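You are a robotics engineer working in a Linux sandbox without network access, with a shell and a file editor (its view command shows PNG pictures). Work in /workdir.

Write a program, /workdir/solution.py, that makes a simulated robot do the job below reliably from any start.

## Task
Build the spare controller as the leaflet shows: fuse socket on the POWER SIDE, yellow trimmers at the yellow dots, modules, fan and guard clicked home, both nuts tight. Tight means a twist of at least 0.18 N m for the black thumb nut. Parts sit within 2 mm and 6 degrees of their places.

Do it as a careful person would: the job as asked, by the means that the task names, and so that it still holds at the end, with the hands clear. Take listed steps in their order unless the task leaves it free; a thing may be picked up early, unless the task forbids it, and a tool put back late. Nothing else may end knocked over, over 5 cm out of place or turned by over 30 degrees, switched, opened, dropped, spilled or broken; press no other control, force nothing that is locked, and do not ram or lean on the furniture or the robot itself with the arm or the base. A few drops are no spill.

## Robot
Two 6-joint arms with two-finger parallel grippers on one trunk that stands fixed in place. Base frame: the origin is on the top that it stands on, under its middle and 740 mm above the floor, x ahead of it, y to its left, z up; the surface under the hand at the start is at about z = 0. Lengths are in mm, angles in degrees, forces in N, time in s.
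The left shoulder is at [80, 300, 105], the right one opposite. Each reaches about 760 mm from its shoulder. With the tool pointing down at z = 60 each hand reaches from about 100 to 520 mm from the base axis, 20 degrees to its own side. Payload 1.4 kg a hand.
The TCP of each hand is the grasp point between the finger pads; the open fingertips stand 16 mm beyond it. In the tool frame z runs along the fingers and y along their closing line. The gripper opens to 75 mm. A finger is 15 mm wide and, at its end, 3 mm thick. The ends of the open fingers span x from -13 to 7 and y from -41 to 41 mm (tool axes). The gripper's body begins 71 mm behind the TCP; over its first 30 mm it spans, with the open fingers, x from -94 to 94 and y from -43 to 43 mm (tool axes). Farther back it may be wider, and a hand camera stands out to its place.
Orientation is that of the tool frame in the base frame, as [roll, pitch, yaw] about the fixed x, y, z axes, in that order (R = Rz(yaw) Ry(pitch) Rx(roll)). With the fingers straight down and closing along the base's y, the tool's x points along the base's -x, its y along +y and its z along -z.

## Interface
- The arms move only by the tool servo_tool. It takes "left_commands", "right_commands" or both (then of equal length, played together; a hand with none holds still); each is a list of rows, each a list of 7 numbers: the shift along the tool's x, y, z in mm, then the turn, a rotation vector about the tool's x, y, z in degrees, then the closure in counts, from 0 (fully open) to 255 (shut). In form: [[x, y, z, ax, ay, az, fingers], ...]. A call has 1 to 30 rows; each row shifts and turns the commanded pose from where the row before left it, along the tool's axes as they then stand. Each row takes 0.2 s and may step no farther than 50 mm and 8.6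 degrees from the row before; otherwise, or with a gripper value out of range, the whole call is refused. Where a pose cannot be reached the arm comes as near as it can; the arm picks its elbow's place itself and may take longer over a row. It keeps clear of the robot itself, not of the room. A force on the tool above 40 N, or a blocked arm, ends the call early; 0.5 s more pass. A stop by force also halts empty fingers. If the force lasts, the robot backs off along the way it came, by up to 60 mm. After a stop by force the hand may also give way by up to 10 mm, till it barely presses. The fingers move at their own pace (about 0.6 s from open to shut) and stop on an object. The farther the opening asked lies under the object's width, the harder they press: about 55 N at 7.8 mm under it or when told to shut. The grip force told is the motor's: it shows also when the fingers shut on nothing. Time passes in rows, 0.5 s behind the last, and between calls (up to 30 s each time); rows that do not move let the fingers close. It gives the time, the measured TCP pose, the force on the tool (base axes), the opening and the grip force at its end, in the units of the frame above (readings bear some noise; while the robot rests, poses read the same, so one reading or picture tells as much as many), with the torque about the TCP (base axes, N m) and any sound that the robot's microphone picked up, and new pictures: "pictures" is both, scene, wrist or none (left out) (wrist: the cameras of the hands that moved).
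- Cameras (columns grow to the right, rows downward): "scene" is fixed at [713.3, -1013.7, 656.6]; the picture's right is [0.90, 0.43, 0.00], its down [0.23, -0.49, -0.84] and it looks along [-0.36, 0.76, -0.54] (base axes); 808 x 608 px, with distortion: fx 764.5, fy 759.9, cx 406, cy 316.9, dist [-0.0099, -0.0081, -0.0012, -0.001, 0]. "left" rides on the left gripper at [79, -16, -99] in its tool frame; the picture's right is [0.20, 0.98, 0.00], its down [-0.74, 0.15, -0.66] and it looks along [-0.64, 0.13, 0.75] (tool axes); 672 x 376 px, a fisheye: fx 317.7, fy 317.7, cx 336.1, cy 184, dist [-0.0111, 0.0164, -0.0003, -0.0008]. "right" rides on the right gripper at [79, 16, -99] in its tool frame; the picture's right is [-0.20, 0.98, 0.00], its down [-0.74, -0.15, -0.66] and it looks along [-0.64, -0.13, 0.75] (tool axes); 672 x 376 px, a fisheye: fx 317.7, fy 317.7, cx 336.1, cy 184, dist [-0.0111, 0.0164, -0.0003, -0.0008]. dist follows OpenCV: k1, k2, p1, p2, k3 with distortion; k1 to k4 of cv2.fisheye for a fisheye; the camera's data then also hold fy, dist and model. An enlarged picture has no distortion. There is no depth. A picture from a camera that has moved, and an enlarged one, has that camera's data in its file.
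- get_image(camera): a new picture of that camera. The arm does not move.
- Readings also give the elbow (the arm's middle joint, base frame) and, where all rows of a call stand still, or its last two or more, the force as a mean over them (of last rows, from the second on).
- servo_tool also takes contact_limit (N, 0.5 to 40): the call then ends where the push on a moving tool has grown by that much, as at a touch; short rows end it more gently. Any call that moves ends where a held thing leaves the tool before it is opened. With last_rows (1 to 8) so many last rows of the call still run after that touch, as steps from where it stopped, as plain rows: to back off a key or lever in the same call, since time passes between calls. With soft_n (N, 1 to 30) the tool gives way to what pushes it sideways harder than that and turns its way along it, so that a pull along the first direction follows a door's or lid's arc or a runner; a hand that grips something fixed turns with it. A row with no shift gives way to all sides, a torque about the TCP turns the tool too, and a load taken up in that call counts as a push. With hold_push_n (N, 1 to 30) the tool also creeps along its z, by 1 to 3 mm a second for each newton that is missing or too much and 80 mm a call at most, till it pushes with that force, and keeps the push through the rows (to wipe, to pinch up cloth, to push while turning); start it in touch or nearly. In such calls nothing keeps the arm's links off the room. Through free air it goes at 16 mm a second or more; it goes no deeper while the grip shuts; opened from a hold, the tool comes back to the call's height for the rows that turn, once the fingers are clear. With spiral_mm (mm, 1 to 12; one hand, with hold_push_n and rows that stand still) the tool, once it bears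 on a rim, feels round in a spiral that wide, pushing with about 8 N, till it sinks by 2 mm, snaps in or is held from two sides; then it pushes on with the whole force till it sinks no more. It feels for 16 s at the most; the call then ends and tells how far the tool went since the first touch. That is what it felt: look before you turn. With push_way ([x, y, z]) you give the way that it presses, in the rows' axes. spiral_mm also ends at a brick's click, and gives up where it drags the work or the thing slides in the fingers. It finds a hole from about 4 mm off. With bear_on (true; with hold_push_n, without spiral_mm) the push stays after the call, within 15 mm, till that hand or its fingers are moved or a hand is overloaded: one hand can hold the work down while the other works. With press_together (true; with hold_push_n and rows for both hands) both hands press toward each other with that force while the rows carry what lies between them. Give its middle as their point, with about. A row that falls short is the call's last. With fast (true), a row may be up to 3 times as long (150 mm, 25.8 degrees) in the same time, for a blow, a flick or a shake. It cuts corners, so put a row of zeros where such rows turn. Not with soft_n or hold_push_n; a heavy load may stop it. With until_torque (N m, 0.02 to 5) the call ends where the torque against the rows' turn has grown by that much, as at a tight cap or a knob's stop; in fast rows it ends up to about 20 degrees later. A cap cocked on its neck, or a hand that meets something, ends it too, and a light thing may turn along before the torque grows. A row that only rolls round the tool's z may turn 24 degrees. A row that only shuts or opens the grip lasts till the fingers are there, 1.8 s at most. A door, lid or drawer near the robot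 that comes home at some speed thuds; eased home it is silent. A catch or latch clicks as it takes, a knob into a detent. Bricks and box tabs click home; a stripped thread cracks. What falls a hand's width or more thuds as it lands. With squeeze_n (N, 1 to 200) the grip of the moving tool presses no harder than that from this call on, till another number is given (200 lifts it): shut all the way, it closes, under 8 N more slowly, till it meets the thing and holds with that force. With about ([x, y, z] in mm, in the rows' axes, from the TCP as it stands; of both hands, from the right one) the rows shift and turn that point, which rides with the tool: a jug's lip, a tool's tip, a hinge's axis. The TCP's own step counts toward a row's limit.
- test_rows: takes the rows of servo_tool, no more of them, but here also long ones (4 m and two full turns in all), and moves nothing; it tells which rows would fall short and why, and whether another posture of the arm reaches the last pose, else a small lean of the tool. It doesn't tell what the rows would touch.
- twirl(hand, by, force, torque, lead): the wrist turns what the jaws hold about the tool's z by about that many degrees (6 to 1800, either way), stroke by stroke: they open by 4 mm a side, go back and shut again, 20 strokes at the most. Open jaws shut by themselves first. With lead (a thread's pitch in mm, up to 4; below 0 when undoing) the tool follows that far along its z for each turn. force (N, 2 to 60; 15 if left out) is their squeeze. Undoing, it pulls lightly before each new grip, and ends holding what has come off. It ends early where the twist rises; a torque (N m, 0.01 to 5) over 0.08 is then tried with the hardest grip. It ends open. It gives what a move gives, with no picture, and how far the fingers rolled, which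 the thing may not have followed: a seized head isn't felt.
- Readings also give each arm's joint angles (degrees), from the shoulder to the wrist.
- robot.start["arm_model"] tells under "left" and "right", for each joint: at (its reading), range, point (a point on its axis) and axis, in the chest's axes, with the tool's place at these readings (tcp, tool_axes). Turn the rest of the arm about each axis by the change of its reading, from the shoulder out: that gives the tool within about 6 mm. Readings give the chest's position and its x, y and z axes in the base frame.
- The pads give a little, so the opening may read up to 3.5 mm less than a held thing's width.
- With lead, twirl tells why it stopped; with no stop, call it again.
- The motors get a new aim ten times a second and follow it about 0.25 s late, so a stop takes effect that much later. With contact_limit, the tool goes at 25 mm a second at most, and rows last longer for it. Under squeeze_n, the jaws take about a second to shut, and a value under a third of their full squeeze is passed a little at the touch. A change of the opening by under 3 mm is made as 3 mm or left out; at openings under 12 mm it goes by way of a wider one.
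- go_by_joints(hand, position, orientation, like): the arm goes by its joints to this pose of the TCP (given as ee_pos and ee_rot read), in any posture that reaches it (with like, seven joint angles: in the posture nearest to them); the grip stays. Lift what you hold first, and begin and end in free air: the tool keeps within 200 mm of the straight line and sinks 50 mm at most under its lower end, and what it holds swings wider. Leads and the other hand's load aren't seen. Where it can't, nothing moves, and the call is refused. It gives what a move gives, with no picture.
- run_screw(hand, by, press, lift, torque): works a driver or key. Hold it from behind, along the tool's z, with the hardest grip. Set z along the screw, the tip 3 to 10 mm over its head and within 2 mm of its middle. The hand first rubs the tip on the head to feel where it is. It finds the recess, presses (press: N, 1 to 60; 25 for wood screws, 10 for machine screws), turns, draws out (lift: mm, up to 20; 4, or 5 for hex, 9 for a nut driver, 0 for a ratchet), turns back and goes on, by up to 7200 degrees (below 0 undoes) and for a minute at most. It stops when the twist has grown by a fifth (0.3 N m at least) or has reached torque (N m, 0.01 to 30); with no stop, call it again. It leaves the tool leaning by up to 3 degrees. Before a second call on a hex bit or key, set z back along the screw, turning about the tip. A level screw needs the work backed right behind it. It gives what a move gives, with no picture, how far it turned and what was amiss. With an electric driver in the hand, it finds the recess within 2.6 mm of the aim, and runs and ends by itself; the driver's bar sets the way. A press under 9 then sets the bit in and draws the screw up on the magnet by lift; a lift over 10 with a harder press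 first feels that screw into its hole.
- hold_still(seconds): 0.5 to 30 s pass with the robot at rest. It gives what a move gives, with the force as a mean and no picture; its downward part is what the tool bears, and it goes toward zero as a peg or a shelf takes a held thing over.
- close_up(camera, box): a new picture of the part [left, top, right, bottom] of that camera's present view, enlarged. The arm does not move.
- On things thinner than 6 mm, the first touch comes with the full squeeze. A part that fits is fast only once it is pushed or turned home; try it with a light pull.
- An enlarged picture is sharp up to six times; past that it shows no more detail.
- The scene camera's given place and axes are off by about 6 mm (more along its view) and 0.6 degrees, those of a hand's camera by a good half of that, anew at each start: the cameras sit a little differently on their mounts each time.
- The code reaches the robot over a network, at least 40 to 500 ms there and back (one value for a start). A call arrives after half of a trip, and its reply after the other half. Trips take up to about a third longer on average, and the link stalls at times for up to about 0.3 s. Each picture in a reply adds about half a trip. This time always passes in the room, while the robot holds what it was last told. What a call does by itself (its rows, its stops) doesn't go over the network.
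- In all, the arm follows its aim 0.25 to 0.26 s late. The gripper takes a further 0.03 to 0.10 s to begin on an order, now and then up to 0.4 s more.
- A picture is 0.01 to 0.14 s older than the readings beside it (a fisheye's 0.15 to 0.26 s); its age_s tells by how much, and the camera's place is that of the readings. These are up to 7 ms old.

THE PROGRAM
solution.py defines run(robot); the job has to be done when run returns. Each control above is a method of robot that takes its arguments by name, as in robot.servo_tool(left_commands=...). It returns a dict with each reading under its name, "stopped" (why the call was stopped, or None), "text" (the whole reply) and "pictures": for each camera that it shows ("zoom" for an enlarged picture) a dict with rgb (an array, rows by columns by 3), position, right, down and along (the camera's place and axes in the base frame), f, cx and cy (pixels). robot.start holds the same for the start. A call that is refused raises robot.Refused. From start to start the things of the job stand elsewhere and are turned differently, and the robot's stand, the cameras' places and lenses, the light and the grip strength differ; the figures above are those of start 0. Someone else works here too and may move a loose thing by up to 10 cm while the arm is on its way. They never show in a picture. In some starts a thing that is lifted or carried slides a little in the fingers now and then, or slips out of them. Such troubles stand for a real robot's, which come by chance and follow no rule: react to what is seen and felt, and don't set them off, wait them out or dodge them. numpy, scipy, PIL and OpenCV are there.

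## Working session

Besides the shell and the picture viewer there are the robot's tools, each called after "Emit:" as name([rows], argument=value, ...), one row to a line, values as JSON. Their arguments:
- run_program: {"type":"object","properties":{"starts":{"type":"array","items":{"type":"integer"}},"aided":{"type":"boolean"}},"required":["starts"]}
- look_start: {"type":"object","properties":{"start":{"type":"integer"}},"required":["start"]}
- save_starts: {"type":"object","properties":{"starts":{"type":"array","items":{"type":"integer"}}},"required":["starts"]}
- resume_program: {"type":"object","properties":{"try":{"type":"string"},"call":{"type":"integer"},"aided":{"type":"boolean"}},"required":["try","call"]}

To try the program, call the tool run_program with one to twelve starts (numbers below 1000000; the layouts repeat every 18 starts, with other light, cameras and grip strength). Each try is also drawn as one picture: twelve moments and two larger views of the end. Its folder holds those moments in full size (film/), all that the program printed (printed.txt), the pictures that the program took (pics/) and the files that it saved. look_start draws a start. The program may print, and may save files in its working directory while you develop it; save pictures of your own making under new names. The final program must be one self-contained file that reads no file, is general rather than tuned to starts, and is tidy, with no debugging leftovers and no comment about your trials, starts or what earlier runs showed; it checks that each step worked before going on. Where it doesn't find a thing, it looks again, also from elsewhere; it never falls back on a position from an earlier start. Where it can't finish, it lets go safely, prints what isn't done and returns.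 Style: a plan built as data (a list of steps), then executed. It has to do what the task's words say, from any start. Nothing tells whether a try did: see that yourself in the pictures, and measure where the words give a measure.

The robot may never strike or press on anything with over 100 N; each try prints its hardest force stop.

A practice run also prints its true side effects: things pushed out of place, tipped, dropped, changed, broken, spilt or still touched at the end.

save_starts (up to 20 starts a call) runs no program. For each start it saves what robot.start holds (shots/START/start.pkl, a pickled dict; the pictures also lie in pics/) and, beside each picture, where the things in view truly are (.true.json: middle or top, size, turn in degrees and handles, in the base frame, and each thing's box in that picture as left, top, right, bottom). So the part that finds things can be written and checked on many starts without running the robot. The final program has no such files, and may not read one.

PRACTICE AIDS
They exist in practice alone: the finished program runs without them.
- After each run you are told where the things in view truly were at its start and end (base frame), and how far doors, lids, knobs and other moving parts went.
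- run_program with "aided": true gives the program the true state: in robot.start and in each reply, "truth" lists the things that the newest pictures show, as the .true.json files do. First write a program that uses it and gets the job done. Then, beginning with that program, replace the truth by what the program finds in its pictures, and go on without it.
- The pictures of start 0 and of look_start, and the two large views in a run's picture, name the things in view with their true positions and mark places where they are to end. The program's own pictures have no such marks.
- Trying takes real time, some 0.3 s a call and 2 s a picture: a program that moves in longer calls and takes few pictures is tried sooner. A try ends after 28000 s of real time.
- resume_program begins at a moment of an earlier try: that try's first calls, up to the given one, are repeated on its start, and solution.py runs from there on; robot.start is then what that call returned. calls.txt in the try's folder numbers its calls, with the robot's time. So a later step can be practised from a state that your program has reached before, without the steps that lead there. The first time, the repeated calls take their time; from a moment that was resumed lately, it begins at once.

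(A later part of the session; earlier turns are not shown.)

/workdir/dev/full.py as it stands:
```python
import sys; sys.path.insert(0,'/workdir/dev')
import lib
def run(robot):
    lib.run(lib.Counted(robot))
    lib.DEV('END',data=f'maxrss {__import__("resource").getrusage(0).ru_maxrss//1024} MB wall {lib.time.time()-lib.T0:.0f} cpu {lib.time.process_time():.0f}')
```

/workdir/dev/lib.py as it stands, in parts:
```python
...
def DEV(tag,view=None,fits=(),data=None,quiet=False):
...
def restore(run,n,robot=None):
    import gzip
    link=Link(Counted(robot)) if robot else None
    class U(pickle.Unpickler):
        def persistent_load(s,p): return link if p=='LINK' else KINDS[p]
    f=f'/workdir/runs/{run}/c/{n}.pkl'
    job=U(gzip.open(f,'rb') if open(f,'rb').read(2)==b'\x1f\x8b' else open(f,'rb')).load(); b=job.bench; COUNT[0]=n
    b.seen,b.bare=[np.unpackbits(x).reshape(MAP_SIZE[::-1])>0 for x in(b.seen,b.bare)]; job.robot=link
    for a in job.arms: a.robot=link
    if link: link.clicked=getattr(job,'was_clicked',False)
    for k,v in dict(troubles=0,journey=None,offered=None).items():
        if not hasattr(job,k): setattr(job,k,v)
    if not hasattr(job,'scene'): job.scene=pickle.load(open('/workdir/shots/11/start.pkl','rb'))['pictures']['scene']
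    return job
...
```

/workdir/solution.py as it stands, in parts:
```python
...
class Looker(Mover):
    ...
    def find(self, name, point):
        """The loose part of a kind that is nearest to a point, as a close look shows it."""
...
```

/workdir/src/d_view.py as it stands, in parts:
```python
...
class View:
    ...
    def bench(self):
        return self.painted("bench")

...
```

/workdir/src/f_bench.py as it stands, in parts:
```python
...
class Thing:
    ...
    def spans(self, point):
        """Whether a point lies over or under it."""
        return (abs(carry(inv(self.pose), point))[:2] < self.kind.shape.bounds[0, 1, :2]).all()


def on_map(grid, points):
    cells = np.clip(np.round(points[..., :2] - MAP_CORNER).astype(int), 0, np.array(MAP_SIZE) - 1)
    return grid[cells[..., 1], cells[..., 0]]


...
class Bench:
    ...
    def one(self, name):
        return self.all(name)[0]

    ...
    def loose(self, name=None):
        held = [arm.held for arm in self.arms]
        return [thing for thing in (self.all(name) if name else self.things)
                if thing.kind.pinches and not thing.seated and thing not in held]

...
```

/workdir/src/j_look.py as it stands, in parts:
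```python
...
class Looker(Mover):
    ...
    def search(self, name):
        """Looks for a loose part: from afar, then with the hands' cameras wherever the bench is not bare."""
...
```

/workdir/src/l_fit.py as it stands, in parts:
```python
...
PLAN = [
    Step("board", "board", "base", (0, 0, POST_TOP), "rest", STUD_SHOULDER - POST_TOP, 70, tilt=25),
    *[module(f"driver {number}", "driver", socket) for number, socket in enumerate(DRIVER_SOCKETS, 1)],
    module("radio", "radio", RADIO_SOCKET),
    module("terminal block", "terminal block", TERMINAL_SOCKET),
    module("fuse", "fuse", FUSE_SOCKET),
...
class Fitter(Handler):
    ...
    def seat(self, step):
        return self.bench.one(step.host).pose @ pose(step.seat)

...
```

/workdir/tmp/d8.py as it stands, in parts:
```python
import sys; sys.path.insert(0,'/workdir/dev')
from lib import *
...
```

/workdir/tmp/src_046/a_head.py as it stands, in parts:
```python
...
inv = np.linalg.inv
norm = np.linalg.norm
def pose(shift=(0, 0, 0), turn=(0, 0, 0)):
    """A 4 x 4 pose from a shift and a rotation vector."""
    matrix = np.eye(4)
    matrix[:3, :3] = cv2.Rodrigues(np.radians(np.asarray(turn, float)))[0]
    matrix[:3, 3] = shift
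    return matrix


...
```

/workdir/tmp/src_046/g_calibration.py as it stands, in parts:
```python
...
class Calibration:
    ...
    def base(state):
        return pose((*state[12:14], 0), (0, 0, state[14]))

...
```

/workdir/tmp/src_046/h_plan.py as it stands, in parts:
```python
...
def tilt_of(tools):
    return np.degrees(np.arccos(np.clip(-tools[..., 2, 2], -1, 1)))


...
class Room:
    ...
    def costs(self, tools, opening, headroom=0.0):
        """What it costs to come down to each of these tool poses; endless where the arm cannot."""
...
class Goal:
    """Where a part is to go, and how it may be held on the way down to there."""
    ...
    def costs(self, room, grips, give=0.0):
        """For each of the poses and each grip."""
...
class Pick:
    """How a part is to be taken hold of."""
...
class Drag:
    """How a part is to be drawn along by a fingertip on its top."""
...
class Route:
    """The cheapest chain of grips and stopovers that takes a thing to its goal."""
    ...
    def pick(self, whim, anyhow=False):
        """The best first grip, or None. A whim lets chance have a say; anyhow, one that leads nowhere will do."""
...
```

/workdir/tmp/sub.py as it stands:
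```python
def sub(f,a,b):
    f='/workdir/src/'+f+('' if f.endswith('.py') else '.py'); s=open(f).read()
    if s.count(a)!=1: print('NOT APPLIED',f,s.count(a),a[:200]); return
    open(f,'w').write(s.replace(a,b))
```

```bash
cd /workdir; cat > tmp/d9.py <<'E'
import re,glob,numpy as np,collections
S=collections.defaultdict(list)
for run in sorted(glob.glob('/workdir/runs/04[3456]*')):
    L=[l for l in open(run+'/log.txt') if re.match(r'\d+ (route|drag |TROUBLE|hold )',l)]
    for i,l in enumerate(L):
        m=re.match(r'\d+ route (.*) (left|right) +\[(.*)\]',l)
        if not m: continue
        d=np.array(m[3].split(),float); c=d[0]
        # cost + 100*skew + 1000*slide
        key=int(c//100)*100
        nxt=L[i+1] if i+1<len(L) else ''; n2=L[i+2] if i+2<len(L) else ''
        res='T' if 'TROUBLE' in nxt or ('slipped' in n2) else 'ok' if ' hold ' in nxt else '-'
        if key==0 and d[1]<3.9: key=1
        S[key].append(res)
        if key>1: print(run[-11:],int(run.split('start')[1])%18,m[1],key,round(c%100,1),d[1:],res)
for k,v in sorted(S.items()): print(k,collections.Counter(v))
E
python tmp/d9.py
```

```text
043_start33 15 guard 2800 4.3 [   5.9   56.    42.   674.4 -405.     4.8] ok
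043_start34 16 driver 900 5.3 [   7.8   22.    44.1  707.  -305.4    8. ] ok
043_start34 16 guard 900 4.0 [   7.8   56.    41.9  686.8 -303.3    4.9] T
043_start35 17 board 900 2.2 [  7.8  30.    0.3 179.1  -1.3  21.4] ok
043_start35 17 guard 900 3.6 [   7.8   56.    42.   665.6 -463.9    4.8] ok
043_start39 3 driver 1800 5.1 [  7.9  24.1   4.1 178.6  44.9   8. ] T
043_start39 3 fuse 1800 5.7 [  7.9  20.7  33.1 172.3 359.5   3.5] T
043_start39 3 fuse 4000 6.7 [  8.8  20.7  21.  172.8 355.3   3.5] T
043_start39 3 fuse 4000 6.4 [  8.8  19.   21.  174.5 355.7   3.5] ok
043_start41 5 driver 1800 3.9 [   7.9   14.2   48.7  559.9 -208.1    8. ] ok
043_start41 5 driver 900 5.1 [   7.8   22.    26.   122.6 -247.8    8. ] ok
043_start44 8 driver 1800 4.0 [   5.9   14.2   34.   487.7 -251.2    8. ] ok
043_start44 8 driver 900 3.8 [   7.8   14.2   43.   651.7 -219.7    8. ] ok
043_start44 8 terminal block 4000 6.5 [   8.8   22.    41.9  700.1 -301.7    6.5] -
043_start44 8 terminal block 3000 5.9 [   8.8   22.    43.8  706.2 -303.2    6.9] ok
043_start44 8 guard 2800 4.5 [   7.9   56.    48.1  712.3 -192.4    4.8] -
043_start44 8 guard 900 3.7 [   7.8   56.    47.9  697.  -197.6    4.9] ok
043_start45 9 driver 3000 5.8 [   8.8   24.1   48.1  701.2 -261.4    8. ] T
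043_start45 9 radio 900 4.6 [   7.8   20.1   15.   556.  -274.6    8. ] ok
043_start45 9 nut 900 2.2 [  7.8  24.8   0.  509.9 -69.1   7.4] ok
044_start54 0 driver 1900 5.3 [   7.8   14.2    1.   365.7 -230.2   11. ] T
044_start55 1 driver 900 5.1 [   7.8   22.    47.2  698.2 -310.7    8. ] ok
044_start55 1 guard 900 3.5 [   7.8   56.    48.2  716.  -276.3    4.8] ok
044_start57 3 terminal block 1900 5.5 [  3.8  22.    9.7 335.9 381.4  15.1] ok
044_start57 3 driver 2800 6.0 [  7.9  22.   16.9 157.4 250.2   8. ] ok
044_start59 5 driver 1800 3.9 [   7.9   14.2   48.8  559.9 -209.4    8. ] ok
044_start59 5 driver 1800 5.6 [   7.9   22.    20.   113.7 -248.1    8. ] T
044_start59 5 fuse 900 3.4 [  7.8  19.   48.  191.3 -18.4   3.5] ok
044_start61 7 driver 3000 6.1 [   8.8   22.    26.   432.1 -272.8    8. ] T
044_start61 7 fan 3000 4.3 [   8.8   50.    51.   714.6 -214.4    9.7] ok
044_start61 7 guard 1800 3.8 [   7.9   56.    47.9  674.4 -444.9    4.9] ok
044_start61 7 nut 900 2.0 [  7.8  24.8   0.  422.9  29.5   7.4] ok
044_start61 7 nut 3000 4.0 [   8.8   24.8   15.   544.5 -251.5    7.4] T
044_start67 13 driver 4000 5.2 [  8.8  14.2  46.  463.  -87.7   8. ] ok
044_start68 14 driver 4000 6.4 [   8.8   24.1   42.3  707.5 -362.1    8. ] -
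044_start68 14 guard 1800 4.1 [   7.9   56.    48.   708.3 -410.1    4.8] ok
044_start70 16 driver 900 5.2 [   7.8   22.    44.2  708.4 -309.     8. ] ok
044_start70 16 guard 3000 4.4 [   8.8   56.    48.1  700.1 -265.6    4.8] ok
045_start72 0 driver 4000 5.9 [   8.8   14.2   25.   366.9 -230.5   11. ] T
045_start74 2 guard 1800 3.9 [   7.9   56.    48.   682.6 -443.4    4.9] ok
045_start75 3 terminal block 1900 5.4 [  3.8  22.    0.9 335.5 383.9  15.2] ok
045_start75 3 driver 1800 5.2 [  7.9  22.   14.1 157.6 247.8   8. ] ok
045_start75 3 driver 900 3.6 [  7.8  14.2  49.1 178.3  44.4   8. ] ok
045_start76 4 driver 1000 4.9 [  1.6  24.1  21.1 451.  156.    8.1] ok
045_start78 6 nut 900 2.1 [7.800e+00 2.480e+01 1.000e-01 3.892e+02 6.094e+02 7.400e+00] ok
045_start80 8 radio 4000 6.4 [   8.8   20.1   32.7  613.1 -348.4    8.2] ok
045_start80 8 terminal block 3000 5.9 [   8.8   22.    41.   700.6 -316.2    7.1] T
045_start80 8 terminal block 4000 8.4 [   8.8   22.    42.2  700.2 -317.2    6.5] -
045_start80 8 terminal block 4000 8.1 [   8.8   22.    43.7  709.9 -315.3    7. ] ok
045_start80 8 guard 2800 4.5 [   5.9   56.    48.1  712.8 -209.8    4.8] ok
045_start81 9 driver 3000 5.8 [   8.8   24.1   48.2  702.1 -263.5    8. ] T
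045_start87 15 radio 1000 5.1 [   3.6   20.1   46.7  669.8 -534.2    8.3] -
045_start87 15 radio 1900 5.5 [   3.8   20.1   46.1  674.7 -533.9    8.2] ok
045_start87 15 guard 4000 4.8 [   8.8   56.    41.9  672.8 -405.     4.8] ok
046_start90 0 driver 1000 3.6 [   1.6   14.2   49.   416.7 -224.    11. ] T
046_start90 0 driver 1900 5.3 [   3.8   24.1   18.4  368.6 -231.6   11. ] ok
046_start91 1 driver 900 5.2 [   7.8   22.    47.2  698.2 -308.2    8. ] ok
046_start93 3 driver 1800 5.4 [  7.9  22.   17.  155.7 248.2   8. ] ok
046_start94 4 driver 900 3.5 [  7.8  14.2  47.8 458.8 436.8   8.2] ok
046_start94 4 driver 1000 4.9 [  1.6  24.1   7.  449.7 153.1   8. ] ok
046_start94 4 driver 900 3.4 [  7.8  14.2  49.  466.7  53.7   8. ] ok
046_start95 5 driver 1800 3.9 [   7.9   14.2   48.7  559.8 -208.8    8. ] ok
046_start95 5 driver 1800 5.5 [   7.9   22.    16.9  115.9 -247.6    8. ] T
046_start95 5 driver 900 5.5 [   7.8   22.    23.   121.6 -247.7    8. ] T
046_start95 5 terminal block 900 4.1 [  7.8  22.   32.9  60.8 -18.8   6.5] ok
046_start96 6 terminal block 900 4.4 [  3.8  22.    3.  227.5 601.3   6.5] ok
046_start97 7 fan 3000 4.4 [   8.8   50.    51.1  715.4 -212.6    9.7] ok
046_start97 7 guard 1800 4.0 [   7.9   56.    42.2  675.5 -460.6    5. ] ok
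046_start97 7 nut 900 2.0 [  7.8  24.8   0.  421.8  31.8   7.4] ok
046_start97 7 nut 3000 4.0 [   8.8   24.8   12.   545.2 -249.3    7.4] ok
046_start98 8 driver 1800 4.1 [   5.9   14.2   34.   488.5 -254.8    8. ] T
046_start98 8 driver 1000 5.2 [   7.6   24.1   21.3  488.  -260.7    8. ] ok
046_start98 8 driver 900 3.8 [   7.8   14.2   43.1  654.1 -224.3    8. ] T
046_start98 8 radio 900 5.2 [   7.8   25.    48.   691.2 -391.5    8. ] -
046_start98 8 radio 900 5.2 [   7.8   25.    46.7  696.9 -393.1    8.7] ok
046_start98 8 terminal block 4000 6.4 [   8.8   22.    42.1  700.3 -307.9    6.5] -
046_start98 8 terminal block 3000 6.0 [   8.8   22.    44.   706.8 -307.4    6.8] ok
046_start98 8 fan 900 2.3 [   7.8   50.     6.1  566.8 -224.2    9.7] ok
046_start98 8 guard 2800 4.6 [   7.9   56.    48.2  714.1 -196.     4.9] -
046_start98 8 guard 1800 3.9 [   7.9   56.    48.1  704.3 -195.7    4.8] ok
046_start99 9 driver 3000 5.7 [   8.8   24.1   48.2  704.  -269.     8. ] T
046_start99 9 radio 1900 5.0 [   3.8   20.1   18.   557.5 -281.7    8. ] ok
046_start99 9 nut 900 2.2 [ 7.800e+00  2.480e+01  1.000e-01  5.122e+02 -7.240e+01  7.400e+00] ok
0 Counter({'ok': 941, 'T': 24, '-': 16})
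1 Counter({'ok': 6, 'T': 4, '-': 1})
900 Counter({'ok': 24, 'T': 3, '-': 1})
1000 Counter({'ok': 3, '-': 1, 'T': 1})
1800 Counter({'ok': 11, 'T': 5})
1900 Counter({'ok': 5, 'T': 1})
2800 Counter({'ok': 3, '-': 2})
3000 Counter({'ok': 6, 'T': 6})
4000 Counter({'ok': 5, '-': 4, 'T': 2})
```

```bash
cd /workdir/tmp; cat > e5.py <<'E'
from sub import sub
sub('h_plan','''    approach: np.ndarray    # the tool's pose in the part's frame before the fingers shut

''','''    approach: np.ndarray    # the tool's pose in the part's frame before the fingers shut
    cost: float
    makeshift: bool

''')
sub('h_plan','''    approach: np.ndarray
    shift: np.ndarray
''','''    approach: np.ndarray
    shift: np.ndarray
    cost: float
''')
sub('h_plan','''                best, choice = totals.min(), Pick(self.rooms[arm], grips[number], gap, approach)
''','''                best = totals.min()
                choice = Pick(self.rooms[arm], grips[number], gap, approach, best, extra > 1)
''')
sub('h_plan','''                return Drag(self.rooms[arm].arm, inv(thing.pose) @ tools[attitude], shift)
''','''                approach = inv(thing.pose) @ tools[attitude]
                return Drag(self.rooms[arm].arm, approach, shift, 0.8 + costs[number] + efforts.min())
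''')
sub('m_job','''            route = Route(self.bench, thing, goal, self.random, direct)
            move = (route.pick(whim=0.4 * self.troubles) or route.drag()
                    or route.pick(whim=1, anyhow=True) or route.drag(anyhow=True))
            if move is None:
''','''            route = Route(self.bench, thing, goal, self.random, direct)
            move = self.choose(route)
            if move is None:
''')
sub('m_job','''    def take(self, thing, goal, direct):''','''    def choose(self, route):
        """The first move of a route. A drag may serve better than a makeshift grip, but not time after time."""
        move = route.pick(whim=0.4 * self.troubles)
        if move is None or move.makeshift:
            drag = route.drag()
            DEV("choose", data=np.r_[move.cost if move else -1, drag.cost if drag else -1, self.drags])
            if move is None or drag and drag.cost + 0.5 * self.drags < move.cost:
                move = drag
        move = move or route.pick(whim=1, anyhow=True) or route.drag(anyhow=True)
        self.drags = self.drags + 1 if isinstance(move, Drag) else 0
        return move

    def take(self, thing, goal, direct):''')
sub('m_job','''        self.troubles = 0
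''','''        self.troubles = 0       # how often the present step has gone wrong
        self.drags = 0          # how many drags there have been since the last pick
''')
E
python e5.py; cd ..; sed -i 's/dict(troubles=0,journey=None,offered=None)/dict(troubles=0,drags=0,journey=None,offered=None)/' dev/lib.py; cat > tmp/d10.py <<'E'
import sys; sys.path.insert(0,'/workdir/dev')
from lib import *
for run in ('046_start90','045_start72','044_start54'):
    job=restore(run,31); base=job.bench.one('base')
    for thing in [t for t in job.bench.loose() if base.spans(t.middle)]:
      for k in range(2):
        later=PLAN[1]; seat=base.pose@pose((*later.seat[:2],30))
        goal=Goal([seat@turn for turn in thing.kind.turns],later.headroom,later.tilt)
        job.drags=0
        m=job.choose(Route(job.bench,thing,goal,job.random,False))
        print(run,thing.middle,type(m).__name__,round(m.cost,2),getattr(m,'shift',None),round(float(tilt_of(thing.pose@m.approach))))
E
python tmp/d10.py 2>&1 | tail -30
```

```text
046_start90 [ 418.11 -224.07   11.01] Pick 3.66 None 1
046_start90 [ 418.11 -224.07   11.01] Pick 3.75 None 1
31 choose  [4.9  3.84 0.  ]
046_start90 [ 368.27 -232.5    11.02] Drag 3.84 [ -76.83 -104.16    0.  ] 0
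31 choose  [4.84 4.28 0.  ]
046_start90 [ 368.27 -232.5    11.02] Drag 4.28 [-100.    -69.77    0.  ] 0
31 choose  [4.96 4.15 0.  ]
045_start72 [ 367.73 -231.27   11.01] Drag 4.15 [-82.41 -89.94   0.  ] 0
31 choose  [4.86 4.03 0.  ]
045_start72 [ 367.73 -231.27   11.01] Drag 4.03 [-79.34 -93.48   0.  ] 0
045_start72 [ 417.93 -223.05   11.01] Pick 3.54 None 1
045_start72 [ 417.93 -223.05   11.01] Pick 3.54 None 1
31 choose  [4.97 4.06 0.  ]
044_start54 [ 367.   -230.67   11.02] Drag 4.06 [-82.41 -89.94   0.  ] 0
31 choose  [4.87 4.01 0.  ]
044_start54 [ 367.   -230.67   11.02] Drag 4.01 [-79.34 -93.48   0.  ] 0
044_start54 [ 416.85 -222.01   11.01] Pick 3.65 None 4
044_start54 [ 416.85 -222.01   11.01] Pick 3.54 None 4
```

```bash
cd /workdir/tmp; cat > e6.py <<'E'
from sub import sub
sub('h_plan','''        swept = body + np.linspace(0.2, 1.1, 12)[:, None, None, None] * (ways * lengths[:, None])[:, None]
        bumps = (on_map(np.minimum(*(room.heights for room in self.rooms)), swept) > thing.foot + 2).mean((0, 2))
        costs = 30 * bumps + lengths / 400
''','''        swept = body + np.linspace(4, lengths + 5, 24)[..., None, None] * ways[:, None]
        bumps = (on_map(np.minimum(*(room.heights for room in self.rooms)), swept) > thing.foot + 2).mean(2)
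        costs = 20 * bumps.max(0) + lengths / 400
''')
E
python e6.py; cd ..; python tmp/d10.py 2>&1 | tail -30
```

```text
046_start90 [ 418.11 -224.07   11.01] Pick 3.66 None 1
046_start90 [ 418.11 -224.07   11.01] Pick 3.75 None 1
31 choose  [4.9 4.5 0. ]
046_start90 [ 368.27 -232.5    11.02] Drag 4.5 [11.49 22.46  0.  ] 0
31 choose  [4.84 4.45 0.  ]
046_start90 [ 368.27 -232.5    11.02] Drag 4.45 [ 6.82 15.48  0.  ] 0
31 choose  [4.96 4.49 0.  ]
045_start72 [ 367.73 -231.27   11.01] Drag 4.49 [14.01 22.33  0.  ] 0
31 choose  [4.86 4.31 0.  ]
045_start72 [ 367.73 -231.27   11.01] Drag 4.31 [ 9.64 13.78  0.  ] 0
045_start72 [ 417.93 -223.05   11.01] Pick 3.54 None 1
045_start72 [ 417.93 -223.05   11.01] Pick 3.54 None 1
31 choose  [4.97 4.62 0.  ]
044_start54 [ 367.   -230.67   11.02] Drag 4.62 [18.16 15.94  0.  ] 0
31 choose  [4.87 4.35 0.  ]
044_start54 [ 367.   -230.67   11.02] Drag 4.35 [11.56 12.75  0.  ] 0
044_start54 [ 416.85 -222.01   11.01] Pick 3.65 None 4
044_start54 [ 416.85 -222.01   11.01] Pick 3.54 None 4
```

```bash
cd /workdir; cat > tmp/d11.py <<'E'
import re,glob,numpy as np
for run in sorted(glob.glob('/workdir/runs/04[456]*')):
    L=[l for l in open(run+'/log.txt') if re.match(r'\d+ (route|drag |dragged|TROUBLE)',l)]
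    for i,l in enumerate(L):
        if ' dragged' in l:
            d=np.array(re.search(r'\[(.*)\]',l)[1].split(),float); a=np.array(re.search(r'\[(.*)\]',L[i-1])[1].split(),float)
            nx=re.search(r'\[(.*)\]',L[i+1]); got=np.linalg.norm(np.array(nx[1].split(),float)[-3:-1]-a[-3:-1]) if nx else -1
            print(run[-11:],L[i-1].split()[2],f'tilt {a[3]:.0f} want {np.linalg.norm(d[6:9]):.0f} hand {np.linalg.norm(d[:2]):.0f} dz {d[2]:.0f} part {got:.0f} F {d[9:]}',L[i+1].split()[1])
E
python tmp/d11.py
```

```text
044_start54 driver tilt 0 want 86 hand 73 dz 0 part 71 F [ 0.2 -3.8  8.1] route
044_start54 driver tilt 47 want 122 hand 118 dz -14 part 22 F [ 3.  -0.9 -0.1] drag
044_start54 driver tilt 44 want 118 hand 117 dz -14 part -1 F [ 2.9 -0.4 -0.1] TROUBLE
044_start55 guard tilt 48 want 72 hand 69 dz -10 part 17 F [ 3.6  0.4 -0.2] drag
044_start55 guard tilt 46 want 52 hand 48 dz -10 part 4 F [ 2.9  0.7 -1.1] drag
044_start55 guard tilt 44 want 37 hand 29 dz -0 part 4 F [4.2 0.3 0.6] drag
044_start55 guard tilt 45 want 40 hand 32 dz -1 part 3 F [3.6 0.6 1.5] drag
044_start55 guard tilt 43 want 35 hand 26 dz -0 part 17 F [ 3.1 -0.3  1.1] route
044_start59 board tilt 0 want 120 hand 81 dz 2 part 68 F [ 2.6  5.  13.9] route
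044_start61 guard tilt 44 want 101 hand 98 dz -10 part 4 F [ 2.9 -0.9 -0.2] drag
044_start61 guard tilt 35 want 93 hand 86 dz -2 part 54 F [ 2.3 -0.1  0.5] route
044_start67 radio tilt 44 want 43 hand 43 dz -16 part 1 F [ 3.3 -0.6  0.1] drag
044_start67 radio tilt 42 want 44 hand 38 dz -1 part 42 F [ 3.7 -0.9  1.1] route
044_start68 driver tilt 42 want 59 hand 53 dz -4 part 54 F [3.1 0.2 0.2] route
044_start68 guard tilt 44 want 82 hand 74 dz -2 part 45 F [ 3.9 -1.   1. ] route
044_start70 guard tilt 55 want 98 hand 92 dz -2 part 64 F [ 2.9  0.1 -1. ] route
045_start80 radio tilt 44 want 109 hand 109 dz -12 part 9 F [ 2.6 -1.  -0.3] drag
045_start80 radio tilt 49 want 121 hand 116 dz -7 part 107 F [ 1.9 -0.5 -0.7] route
045_start80 guard tilt 47 want 88 hand 85 dz -10 part 10 F [ 4.  -0.2 -0.4] drag
045_start80 guard tilt 46 want 105 hand 102 dz -11 part 1 F [2.1 0.8 0. ] drag
045_start80 guard tilt 50 want 78 hand 75 dz -10 part 7 F [ 3.   1.1 -1.2] drag
045_start80 guard tilt 46 want 74 hand 72 dz -11 part 2 F [3.  0.6 0.9] route
045_start81 board tilt 0 want 110 hand 109 dz -12 part 34 F [-1.  -1.9  0.6] route
045_start84 driver tilt 0 want 42 hand 34 dz -5 part 19 F [-0.6 -0.1  1.4] route
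045_start87 radio tilt 40 want 40 hand 38 dz -12 part 22 F [ 2.8  0.2 -0.2] route
046_start91 guard tilt 51 want 69 hand 67 dz -10 part 13 F [ 4.4  0.5 -1. ] drag
046_start91 guard tilt 43 want 59 hand 51 dz -1 part 15 F [3.  0.1 1.2] drag
046_start91 guard tilt 43 want 47 hand 40 dz 0 part 28 F [3.5 2.  0.1] route
046_start93 terminal tilt 0 want 16 hand 15 dz -14 part 20 F [-2.4 -0.3  0.6] route
046_start95 board tilt 3 want 125 hand 88 dz 1 part 79 F [ 2.2  6.  17.1] route
046_start97 guard tilt 39 want 107 hand 99 dz -0 part 71 F [ 3.1 -0.5 -0.5] route
046_start98 radio tilt 44 want 66 hand 65 dz -16 part 38 F [ 2.7 -0.4  0.6] route
046_start98 guard tilt 47 want 76 hand 74 dz -10 part 5 F [ 3.3  0.9 -0.3] drag
046_start98 guard tilt 49 want 72 hand 68 dz -10 part 5 F [3.8 0.2 0.2] drag
046_start98 guard tilt 49 want 69 hand 66 dz -10 part 3 F [3.3 0.1 0.1] route
046_start98 guard tilt 48 want 82 hand 80 dz -11 part 4 F [ 5.1 -0.5 -0.8] drag
046_start98 guard tilt 54 want 89 hand 86 dz -10 part 11 F [1.9 0.6 0. ] route
```

```bash
cd /workdir/tmp; cat > e7.py <<'E'
from sub import sub
sub('h_plan','shift, 0.8 + costs[number]','shift, 0.5 + costs[number]')
sub('m_job','''        for _ in range(7):
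            thing = self.find(step.part, point)''','''        for _ in range(9):
            thing = self.find(step.part, point)''')
E
python e7.py; cd ..; cp dev/full.py solution.py; cat tmp/s.sh
```

```text
#!/bin/bash
# summary of runs: s.sh 034
for d in /workdir/runs/$1*; do echo "== $(basename $d) layout $(( ${d##*start} % 18 ))"; grep -E 'TROUBLE|END|EXC|Error|drag' $d/log.txt | cut -c1-${2:-220}; grep -E 'CHECKPOINT .*(done|bearings)' $d/log.txt | awk '{printf "%s:%s%s ", $1,$3,($4=="done"||$3=="bearings")?"":$4}'; echo; done
```

Emit:
run_program(starts=[144,118,119,120,121,122,123,124,125,129])

```text
start 144: the program ran to its end; ended at 2883 s after 1177 calls; force stops 0; side effects: none; picture: runs/050_start144/film.png
truly, at the start (base frame, mm): circuit board middle [185.0, -197.0, 10.0], turned 51.0 degrees; blue hood middle [299.0, 84.0, 23.0], turned 129.0 degrees; motor driver middle [565.0, -261.0, 8.0], turned 27.0 degrees; motor driver middle [651.0, -318.0, 8.0], turned 49.0 degrees; motor driver middle [757.0, -340.0, 8.0], turned -166.0 degrees; motor driver middle [428.0, -218.0, 12.0], turned -117.0 degrees; motor driver middle [378.0, -226.0, 12.0], turned -53.0 degrees; red fuse middle [318.0, -395.0, 4.0], turned 168.0 degrees; terminal block middle [402.0, -76.0, 7.0], turned -18.0 degrees; radio module middle [385.0, -460.0, 8.0], turned 175.0 degrees; black fan middle [570.0, -146.0, 10.0], turned 113.0 degrees; white fan guard middle [644.0, -247.0, 5.0], turned 147.0 degrees; black thumb nut middle [465.0, -36.0, 8.0], turned -20.0 degrees; black thumb nut middle [393.0, -315.0, 8.0], turned 164.0 degrees; leaflet middle [611.0, 45.0, 133.0], turned -45.0 degrees; l-shaped letter middle [718.0, -562.0, 9.0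], turned 125.0 degrees
truly, at the end (base frame, mm): circuit board middle [385.0, -179.0, 20.0], turned -45.0 degrees; blue hood middle [385.0, -180.0, 38.0], turned 136.0 degrees; motor driver middle [405.0, -160.0, 24.0], turned -45.0 degrees; motor driver middle [423.0, -179.0, 24.0], turned -45.0 degrees; motor driver middle [441.0, -197.0, 24.0], turned -45.0 degrees; motor driver middle [368.0, -123.0, 24.0], turned -45.0 degrees; terminal block middle [361.0, -204.0, 23.0], turned -45.0 degrees; black fan middle [385.0, -180.0, 61.0], turned -45.0 degrees; white fan guard middle [385.0, -180.0, 69.0], turned -45.0 degrees; black thumb nut middle [337.0, -132.0, 58.0], turned -138.0 degrees; black thumb nut middle [433.0, -228.0, 58.0], turned -26.0 degrees
board: the right arm was stopped: stopped in row 6 (right hand): the held thing left the tool; the commanded pose is now the measured one
nut 2: the nut has slipped
The controller is built.

start 118: the program ran to its end; ended at 1663 s after 646 calls; force stops 0; side effects: none; picture: runs/050_start118/film.png
truly, at the start (base frame, mm): circuit board middle [306.0, 707.0, 15.0], turned 91.0 degrees; blue hood middle [472.0, 662.0, 23.0], turned -127.0 degrees; motor driver middle [218.0, 181.0, 8.0], turned -75.0 degrees; motor driver middle [559.0, 39.0, 8.0], turned 113.0 degrees; motor driver middle [277.0, 300.0, 12.0], turned 39.0 degrees; motor driver middle [401.0, 134.0, 8.0], turned 149.0 degrees; motor driver middle [195.0, 7.0, 8.0], turned 140.0 degrees; red fuse middle [230.0, 242.0, 4.0], turned -11.0 degrees; terminal block middle [406.0, 281.0, 7.0], turned 169.0 degrees; radio module middle [168.0, 101.0, 8.0], turned 58.0 degrees; black fan middle [436.0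, 207.0, 10.0], turned 172.0 degrees; white fan guard middle [393.0, 34.0, 5.0], turned 98.0 degrees; black thumb nut middle [416.0, 496.0, 8.0], turned -156.0 degrees; black thumb nut middle [464.0, 320.0, 8.0], turned 21.0 degrees; o-shaped letter middle [430.0, -235.0, 9.0], turned -70.0 degrees; e-shaped letter middle [345.0, -235.0, 9.0], turned -115.0 degrees
truly, at the end (base frame, mm): circuit board middle [148.0, 572.0, 10.0], turned -114.0 degrees; blue hood middle [472.0, 662.0, 23.0], turned -127.0 degrees; motor driver middle [184.0, 584.0, 14.0], turned -114.0 degrees; motor driver middle [173.0, 561.0, 14.0], turned -114.0 degrees; motor driver middle [194.0, 608.0, 14.0], turned -114.0 degrees; motor driver middle [200.0, 467.0, 12.0], turned -126.0 degrees; motor driver middle [195.0, 7.0, 8.0], turned 140.0 degrees; red fuse middle [230.0, 242.0, 4.0], turned -11.0 degrees; terminal block middle [406.0, 281.0, 7.0], turned 169.0 degrees; radio module middle [168.0, 101.0, 8.0], turned 58.0 degrees; black fan middle [436.0, 207.0, 10.0], turned 172.0 degrees; white fan guard middle [393.0, 34.0, 5.0], turned 98.0 degrees; black thumb nut middle [417.0, 497.0, 8.0], turned -153.0 degrees; black thumb nut middle [464.0, 319.0, 8.0], turned 22.0 degrees
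driver 4: the board is not where it was
driver 4: the board is not where it was
driver 4: the board is not where it was
driver 4: the board is not where it was
driver 4: the fingers missed the driver
driver 4: the board is not where it was
driver 4: the board is not where it was
driver 4: the board is not where it was
driver 4: the board is not where it was
driver 4: the board is not where it was
Not done: driver 4, driver 5, radio, terminal block, fuse, hood, fan, guard, nut 1, nut 2

start 119: the program ran to its end; ended at 2174 s after 939 calls; force stops 0; side effects: none; picture: runs/050_start119/film.png
truly, at the start (base frame, mm): circuit board middle [138.0, 111.0, 10.0], turned 88.0 degrees; blue hood middle [385.0, 349.0, 23.0], turned -83.0 degrees; motor driver middle [463.0, -218.0, 8.0], turned -82.0 degrees; motor driver middle [234.0, -72.0, 8.0], turned 163.0 degrees; motor driver middle [149.0, -6.0, 8.0], turned -174.0 degrees; motor driver middle [460.0, -285.0, 8.0], turned 175.0 degrees; motor driver middle [103.0, -56.0, 8.0], turned -154.0 degrees; red fuse middle [361.0, -64.0, 4.0], turned 137.0 degrees; terminal block middle [475.0, -39.0, 7.0], turned -132.0 degrees; radio module middle [155.0, -110.0, 8.0], turned 161.0 degrees; black fan middle [436.0, -109.0, 10.0], turned 170.0 degrees; white fan guard middle [382.0, -337.0, 5.0], turned 111.0 degrees; black thumb nut middle [418.0, 102.0, 8.0], turned -90.0 degrees; black thumb nut middle [451.0, 23.0, 8.0], turned 155.0 degrees; t-shaped letter middle [345.0, -455.0, 9.0], turned 175.0 degrees; l-shaped letter middle [260.0, -455.0, 9.0], turned 80.0 degrees
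truly, at the end (base frame, mm): blue hood middle [295.0, 50.0, 38.0], turned -90.0 degrees; red fuse middle [263.0, 96.0, 23.0], turned -89.0 degrees; terminal block middle [261.0, 50.0, 23.0], turned 89.0 degrees; black fan middle [295.0, 50.0, 61.0], turned -180.0 degrees; white fan guard middle [295.0, 50.0, 69.0], turned 180.0 degrees; black thumb nut middle [295.0, 118.0, 58.0], turned -47.0 degrees; black thumb nut middle [295.0, -18.0, 58.0], turned 54.0 degrees
The controller is built.

start 120: the program ran to its end; ended at 2262 s after 1019 calls; force stops 0; side effects: none; picture: runs/050_start120/film.png
truly, at the start (base frame, mm): circuit board middle [252.0, 606.0, 18.0], turned 7.0 degrees; blue hood middle [499.0, 682.0, 23.0], turned -29.0 degrees; motor driver middle [195.0, 345.0, 8.0], turned 52.0 degrees; motor driver middle [302.0, 310.0, 12.0], turned 105.0 degrees; motor driver middle [96.0, 64.0, 8.0], turned -122.0 degrees; motor driver middle [353.0, 446.0, 8.0], turned 108.0 degrees; motor driver middle [173.0, 418.0, 8.0], turned -108.0 degrees; red fuse middle [194.0, 82.0, 4.0], turned -74.0 degrees; terminal block middle [254.0, -35.0, 7.0], turned 125.0 degrees; radio module middle [143.0, 148.0, 8.0], turned -89.0 degrees; black fan middle [449.0, 199.0, 10.0], turned -21.0 degrees; white fan guard middle [431.0, 65.0, 5.0], turned -15.0 degrees; black thumb nut middle [452.0, 499.0, 8.0], turned -2.0 degrees; black thumb nut middle [409.0, 302.0, 8.0], turned 114.0 degrees; o-shaped letter middle [430.0, -235.0, 9.0], turned -70.0 degrees; e-shaped letter middle [345.0, -235.0, 9.0], turned -115.0 degrees
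truly, at the end (base frame, mm): circuit board middle [294.0, 350.0, 20.0], turned -90.0 degrees; blue hood middle [294.0, 349.0, 38.0], turned -90.0 degrees; motor driver middle [321.0, 350.0, 24.0], turned -90.0 degrees; motor driver middle [321.0, 376.0, 24.0], turned -90.0 degrees; motor driver middle [321.0, 402.0, 24.0], turned -89.0 degrees; black fan middle [294.0, 349.0, 61.0], turned 0.0 degrees; white fan guard middle [294.0, 349.0, 69.0], turned 180.0 degrees; black thumb nut middle [295.0, 418.0, 58.0], turned 177.0 degrees; black thumb nut middle [295.0, 282.0, 58.0], turned 101.0 degrees
The controller is built.

start 121: the program ran to its end; ended at 2325 s after 1047 calls; force stops 0; side effects: none; picture: runs/050_start121/film.png
truly, at the start (base frame, mm): circuit board middle [163.0, -128.0, 10.0], turned -23.0 degrees; blue hood middle [286.0, 74.0, 23.0], turned 123.0 degrees; motor driver middle [262.0, -328.0, 8.0], turned 152.0 degrees; motor driver middle [462.0, -86.0, 8.0], turned -32.0 degrees; motor driver middle [408.0, -359.0, 8.0], turned -81.0 degrees; motor driver middle [397.0, -99.0, 8.0], turned 125.0 degrees; motor driver middle [290.0, -276.0, 8.0], turned 135.0 degrees; red fuse middle [488.0, -328.0, 19.0], turned -45.0 degrees; terminal block middle [493.0, -426.0, 7.0], turned 164.0 degrees; radio module middle [724.0, -370.0, 8.0], turned -13.0 degrees; black fan middle [590.0, -177.0, 10.0], turned -115.0 degrees; white fan guard middle [650.0, -296.0, 5.0], turned -22.0 degrees; black thumb nut middle [425.0, 36.0, 8.0], turned 66.0 degrees; black thumb nut middle [498.0, -166.0, 8.0], turned -4.0 degrees; leaflet middle [581.0, 73.0, 133.0], turned -45.0 degrees; l-shaped letter middle [718.0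, -562.0, 9.0], turned 125.0 degrees
truly, at the end (base frame, mm): circuit board middle [385.0, -180.0, 20.0], turned -45.0 degrees; blue hood middle [384.0, -181.0, 38.0], turned 135.0 degrees; motor driver middle [386.0, -143.0, 24.0], turned -45.0 degrees; motor driver middle [423.0, -180.0, 24.0], turned -45.0 degrees; motor driver middle [367.0, -125.0, 24.0], turned -45.0 degrees; radio module middle [395.0, -236.0, 23.0], turned -44.0 degrees; black fan middle [384.0, -181.0, 61.0], turned -135.0 degrees; white fan guard middle [384.0, -181.0, 69.0], turned -45.0 degrees; black thumb nut middle [337.0, -132.0, 58.0], turned -135.0 degrees; black thumb nut middle [433.0, -228.0, 58.0], turned 149.0 degrees; leaflet middle [-192.0, 558.0, 133.0], turned -45.0 degrees; blue motor plate middle [-211.0, 298.0, 6.0], turned -49.0 degrees; stepper motor middle [-123.0, 228.0, 36.0], turned 55.0 degrees
terminal block: the terminal block is not where it was
The controller is built.

start 122: the program ran to its end; ended at 2742 s after 1210 calls; force stops 0; side effects: none; picture: runs/050_start122/film.png
truly, at the start (base frame, mm): circuit board middle [103.0, -90.0, 17.0], turned -162.0 degrees; blue hood middle [260.0, 125.0, 23.0], turned -171.0 degrees; motor driver middle [362.0, -113.0, 8.0], turned -66.0 degrees; motor driver middle [501.0, -565.0, 8.0], turned -64.0 degrees; motor driver middle [403.0, -551.0, 8.0], turned -137.0 degrees; motor driver middle [448.0, -376.0, 8.0], turned -61.0 degrees; motor driver middle [694.0, -363.0, 8.0], turned -62.0 degrees; red fuse middle [273.0, -441.0, 4.0], turned -2.0 degrees; terminal block middle [542.0, -238.0, 7.0], turned -94.0 degrees; radio module middle [543.0, -650.0, 8.0],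 turned 176.0 degrees; black fan middle [621.0, -259.0, 10.0], turned 63.0 degrees; white fan guard middle [725.0, -443.0, 5.0], turned 79.0 degrees; black thumb nut middle [486.0, -215.0, 8.0], turned 41.0 degrees; black thumb nut middle [494.0, -307.0, 8.0], turned 121.0 degrees; leaflet middle [611.0, -26.0, 133.0], turned -45.0 degrees
truly, at the end (base frame, mm): circuit board middle [385.0, -250.0, 20.0], turned -45.0 degrees; blue hood middle [384.0, -251.0, 38.0], turned 135.0 degrees; motor driver middle [368.0, -194.0, 24.0], turned -45.0 degrees; motor driver middle [404.0, -231.0, 24.0], turned -45.0 degrees; terminal block middle [361.0, -275.0, 23.0], turned -45.0 degrees; black fan middle [384.0, -251.0, 61.0], turned 45.0 degrees; white fan guard middle [384.0, -251.0, 69.0], turned 45.0 degrees; black thumb nut middle [337.0, -203.0, 58.0], turned 2.0 degrees; black thumb nut middle [433.0, -299.0, 58.0], turned -87.0 degrees; leaflet middle [-192.0, 487.0, 133.0], turned -45.0 degrees; blue motor plate middle [-211.0, 227.0, 6.0], turned -49.0 degrees
board: the board is not where it was
The controller is built.

start 123: the program ran to its end; ended at 2464 s after 1075 calls; force stops 0; side effects: none; picture: runs/050_start123/film.png
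truly, at the start (base frame, mm): circuit board middle [166.0, -94.0, 20.0], turned -20.0 degrees; blue hood middle [377.0, 158.0, 23.0], turned -160.0 degrees; motor driver middle [438.0, -413.0, 8.0], turned 84.0 degrees; motor driver middle [455.0, -605.0, 8.0], turned 144.0 degrees; motor driver middle [511.0, -538.0, 8.0], turned 147.0 degrees; motor driver middle [348.0, -378.0, 8.0], turned 84.0 degrees; motor driver middle [593.0, -585.0, 8.0], turned 130.0 degrees; red fuse middle [374.0, -543.0, 4.0], turned -4.0 degrees; terminal block middle [381.0, -286.0, 11.0], turned 170.0 degrees; radio module middle [670.0, -512.0, 8.0], turned -37.0 degrees; black fan middle [559.0, -292.0, 10.0], turned -97.0 degrees; white fan guard middle [660.0, -401.0, 5.0], turned -22.0 degrees; black thumb nut middle [470.0, -123.0, 8.0], turned 57.0 degrees; black thumb nut middle [486.0, -187.0, 8.0], turned 75.0 degrees; leaflet middle [644.0, -62.0, 133.0], turned -47.0 degrees
truly, at the end (base frame, mm): circuit board middle [385.0, -251.0, 20.0], turned -45.0 degrees; blue hood middle [384.0, -251.0, 38.0], turned -45.0 degrees; black fan middle [384.0, -251.0, 61.0], turned -135.0 degrees; white fan guard middle [384.0, -251.0, 69.0], turned 45.0 degrees; black thumb nut middle [337.0, -203.0, 58.0], turned 173.0 degrees; black thumb nut middle [433.0, -299.0, 58.0], turned 62.0 degrees
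radio: the right arm was stopped: stopped in row 10 (right hand): the held thing left the tool; the commanded pose is now the measured one
The controller is built.

start 124: the program ran to its end; ended at 2388 s after 1048 calls; force stops 0; side effects: none; picture: runs/050_start124/film.png
truly, at the start (base frame, mm): circuit board middle [124.0, -101.0, 15.0], turned 154.0 degrees; blue hood middle [264.0, 109.0, 23.0], turned -53.0 degrees; motor driver middle [702.0, -310.0, 8.0], turned 20.0 degrees; motor driver middle [449.0, -88.0, 8.0], turned -73.0 degrees; motor driver middle [398.0, -245.0, 14.0], turned 114.0 degrees; motor driver middle [496.0, -485.0, 8.0], turned -99.0 degrees; motor driver middle [378.0, -359.0, 8.0], turned 102.0 degrees; red fuse middle [529.0, -194.0, 4.0], turned 109.0 degrees; terminal block middle [587.0, -174.0, 7.0], turned 27.0 degrees; radio module middle [430.0, -426.0, 8.0], turned -116.0 degrees; black fan middle [651.0, -252.0, 10.0], turned 22.0 degrees; white fan guard middle [759.0, -276.0, 5.0], turned -57.0 degrees; black thumb nut middle [375.0, -14.0, 8.0], turned 27.0 degrees; black thumb nut middle [504.0, -142.0, 8.0], turned 101.0 degrees; leaflet middle [606.0, 34.0, 133.0], turned -47.0 degrees; l-shaped letter middle [718.0, -562.0, 9.0], turned 125.0 degrees
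truly, at the end (base frame, mm): circuit board middle [385.0, -180.0, 20.0], turned -46.0 degrees; blue hood middle [385.0, -179.0, 38.0], turned -45.0 degrees; motor driver middle [423.0, -180.0, 24.0], turned -46.0 degrees; motor driver middle [368.0, -124.0, 24.0], turned -46.0 degrees; red fuse middle [329.0, -170.0, 23.0], turned 134.0 degrees; terminal block middle [360.0, -204.0, 23.0], turned -45.0 degrees; black fan middle [385.0, -179.0, 61.0], turned -45.0 degrees; white fan guard middle [385.0, -179.0, 69.0], turned -45.0 degrees; black thumb nut middle [337.0, -132.0, 58.0], turned -136.0 degrees; black thumb nut middle [433.0, -228.0, 58.0], turned -119.0 degrees; leaflet middle [-192.0, 558.0, 133.0], turned -45.0 degrees; blue motor plate middle [-211.0, 298.0, 6.0], turned -49.0 degrees; stepper motor middle [-123.0, 228.0, 36.0], turned 55.0 degrees
The controller is built.

start 125: the program ran to its end; ended at 2220 s after 1132 calls; force stops 0; side effects: none; picture: runs/050_start125/film.png
truly, at the start (base frame, mm): circuit board middle [168.0, -2.0, 20.0], turned -146.0 degrees; blue hood middle [301.0, 100.0, 23.0], turned -46.0 degrees; motor driver middle [529.0, -195.0, 8.0], turned -3.0 degrees; motor driver middle [663.0, -490.0, 8.0], turned -113.0 degrees; motor driver middle [611.0, -163.0, 8.0], turned 2.0 degrees; motor driver middle [462.0, -58.0, 8.0], turned -29.0 degrees; motor driver middle [387.0, -169.0, 12.0], turned -47.0 degrees; red fuse middle [360.0, -433.0, 4.0], turned -163.0 degrees; terminal block middle [524.0, -456.0, 7.0], turned -110.0 degrees; radio module middle [467.0, -442.0, 8.0], turned 129.0 degrees; black fan middle [614.0, -252.0, 10.0], turned -158.0 degrees; white fan guard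 middle [707.0, -401.0, 5.0], turned 132.0 degrees; black thumb nut middle [499.0, -150.0, 8.0], turned 140.0 degrees; black thumb nut middle [566.0, -118.0, 8.0], turned 113.0 degrees; leaflet middle [611.0, 45.0, 133.0], turned -45.0 degrees; l-shaped letter middle [718.0, -562.0, 9.0], turned 125.0 degrees
truly, at the end (base frame, mm): circuit board middle [385.0, -181.0, 20.0], turned -45.0 degrees; blue hood middle [386.0, -180.0, 38.0], turned -45.0 degrees; motor driver middle [386.0, -143.0, 24.0], turned -45.0 degrees; motor driver middle [422.0, -180.0, 24.0], turned -45.0 degrees; motor driver middle [367.0, -125.0, 24.0], turned -45.0 degrees; motor driver middle [404.0, -161.0, 24.0], turned -45.0 degrees; black fan middle [386.0, -180.0, 61.0], turned -135.0 degrees; white fan guard middle [386.0, -180.0, 69.0], turned 135.0 degrees; black thumb nut middle [433.0, -228.0, 58.0], turned -73.0 degrees; black thumb nut middle [337.0, -132.0, 58.0], turned 92.0 degrees; leaflet middle [-192.0, 558.0, 133.0], turned -45.0 degrees; blue motor plate middle [-211.0, 298.0, 6.0], turned -49.0 degrees; stepper motor middle [-123.0, 228.0, 36.0], turned 55.0 degrees
board: the driver is not where it was
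board: the right arm was stopped: stopped in row 17 (right hand): the held thing left the tool; the commanded pose is now the measured one
The controller is built.

start 129: the program ran to its end; ended at 2503 s after 1137 calls; force stops 0; side effects: none; picture: runs/050_start129/film.png
truly, at the start (base frame, mm): circuit board middle [105.0, 568.0, 10.0], turned -6.0 degrees; blue hood middle [404.0, 720.0, 23.0], turned -71.0 degrees; motor driver middle [164.0, 317.0, 8.0], turned 135.0 degrees; motor driver middle [445.0, 112.0, 8.0], turned -136.0 degrees; motor driver middle [479.0, 258.0, 8.0], turned -130.0 degrees; motor driver middle [137.0, 254.0, 8.0], turned 169.0 degrees; motor driver middle [165.0, 52.0, 8.0], turned -112.0 degrees; red fuse middle [134.0, 428.0, 4.0], turned 90.0 degrees; terminal block middle [309.0, 381.0, 16.0], turned 76.0 degrees; radio module middle [182.0, 239.0, 8.0], turned -28.0 degrees; black fan middle [432.0, 337.0, 10.0], turned 70.0 degrees; white fan guard middle [389.0, 193.0, 5.0], turned 84.0 degrees; black thumb nut middle [433.0, 526.0, 8.0], turned -2.0 degrees; black thumb nut middle [429.0, 469.0, 8.0], turned 171.0 degrees; routed sign board middle [295.0, -400.0, 9.0], turned -90.0 degrees; o-shaped letter middle [430.0, -135.0, 9.0], turned -70.0 degrees
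truly, at the end (base frame, mm): circuit board middle [294.0, 449.0, 20.0], turned -90.0 degrees; blue hood middle [294.0, 449.0, 38.0], turned -90.0 degrees; motor driver middle [321.0, 423.0, 24.0], turned -90.0 degrees; motor driver middle [321.0, 475.0, 24.0], turned -90.0 degrees; motor driver middle [321.0, 449.0, 24.0], turned -90.0 degrees; terminal block middle [259.0, 449.0, 23.0], turned -90.0 degrees; black fan middle [294.0, 449.0, 61.0], turned 90.0 degrees; white fan guard middle [294.0, 449.0, 69.0], turned 180.0 degrees; black thumb nut middle [295.0, 518.0, 58.0], turned 178.0 degrees; black thumb nut middle [295.0, 382.0, 58.0], turned -32.0 degrees
board: the board is not where it was
driver 1: the left arm was stopped: stopped in row 21 (left hand): the held thing left the tool; the commanded pose is now the measured one
The controller is built.
```

```bash
cd /workdir; grep -v -E ' lag |spot |survey' runs/050_start118/log.txt | awk '/driver 2 done/{p=1} p{print; if (/TROUBLE/) exit}' | sed -E 's/the commanded pose.*//' | cut -c1-175 | tail -62
```

```text
211 CHECKPOINT driver 2 done  [wall 889 cpu 174 mem 342] t=479
220 route driver left  [  2.6   8.   14.2  49.1 552.   30.2   8. ]
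223 sight driver 0.91x0.87/1.00 [ 2.28  1.11  3.07  0.44 -1.05  1.09]
228 at grip  [ 2.2 -0.   1.1 -0.1 -0.3  0.1 48.9 -0.8]
230 shut  [19.7  14.2  -1.82  0.   -0.75  0.04  0.21 -0.02]
236 at grip  [-0.3  0.1 -2.   0.2  0.2  0.1 49.5 -0.8]
238 shut again  [13.2  14.2  -0.83 -2.57 -0.86 -0.06  0.24 -0.1 ]
240 hold driver 0.80x0.89/0.70 [ 0.81  0.21 -1.25  0.52 -0.22  0.38 13.2 ]
240 set down  [409.1 -41.2   0.2  -2.   43.2   1.4   0.    1. ]
243 hold driver 0.82x0.83/0.71 [-0.47 -0.41  0.42  0.19  0.29  0.17 13.  ]
244 touch  [ 8.    1.82 -0.1   1.21 -0.32 -0.72  0.18  0.9   1.9   2.7 ]
250 route driver left  [  1.    8.   14.2   0.2 412.8 -39.6  12.1]
253 sight driver 0.93x0.72/1.00 [-1.19  0.17  0.99 -0.09 -0.2  -0.04]
257 at grip  [ 0.26 -0.5   2.99 -0.15 -0.22  0.08  0.14 -0.  ]
259 shut  [13.4  14.2  -1.15  1.3  -7.01  0.81  0.6  -0.11]
261 hold driver 0.94x0.65/0.74 [ 0.43  0.55 -7.63 -1.71 -0.01  0.74 13.4 ]
261 CHECKPOINT driver 3 held  [wall 1096 cpu 221 mem 342] t=586
264 hold driver 0.90x0.86/0.82 [ 0.08  0.69 -1.64 -0.76 -0.98 -0.5  13.4 ]
265 sight board 0.88x0.81/0.70 [0.65 0.25 0.96 0.1  0.23 0.01]
265 line up  [-0.6 -0.2 28.8  0.9 -0.9  0.7]
267 hold driver 0.94x0.72/0.78 [ 0.17 -0.28  0.38  0.08 -0.06 -0.11 13.4 ]
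268 sight board 0.89x0.79/0.68 [ 0.75 -0.52  0.48  0.15  0.24 -0.17]
268 line up  [-0.13  0.3  11.63  0.01 -0.24  0.34]
271 before  [-0.08  0.17  9.43 -0.08 -0.04  0.14]
272 enter  [ 0.18  0.1   0.94  0.22  0.05  0.02  0.   -0.1   2.8 ]
273 pushed  [-0.75  0.6  -0.64  0.56  1.05  0.08 18.    0.1  -3.4  16.7 ]
274    >  servo_tool heard: snap
274 pushed  [-0.4  0.5 -2.2  0.8  1.   0.1 24.  -2.1 -2.8 24.2]
277 CHECKPOINT driver 3 offered  [wall 1147 cpu 226 mem 342] t=619
277 CHECKPOINT driver 3 done  [wall 1147 cpu 226 mem 342] t=619
293 route driver left  [  1.    4.   14.    1.3 312.9 395.7  23.5]
296 sight driver 0.93x0.84/0.76 [ 1.94  1.76  1.2   0.86 -0.2  -0.58]
300 at grip  [-0.04  0.05 -1.2  -0.16  0.14  0.14  1.07 -0.02]
302 shut  [13.2  14.   -0.25  0.34  1.26  0.01 -0.18  0.04]
304 hold driver 0.82x0.76/0.81 [-1.27 -0.02  1.92 -0.17  1.04  0.08 13.2 ]
304 CHECKPOINT driver 4 held  [wall 1258 cpu 250 mem 342] t=673
307 hold driver 0.86x0.76/0.78 [-0.56  0.01  0.16  1.35  1.33 -0.3  13.2 ]
308 mend board 0.22x0.38/0.80 0.19x0.41/0.75 [ 0.45 -0.09  6.22  5.4   1.81  1.19]
308 sight board 0.19x0.41/0.75 [ 1.13 -1.3  -0.79 -0.11  0.03 -0.08]
308 TROUBLE driver 4  the board is not where it was @ persist>fit>offer>enter>look_again>sight
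```

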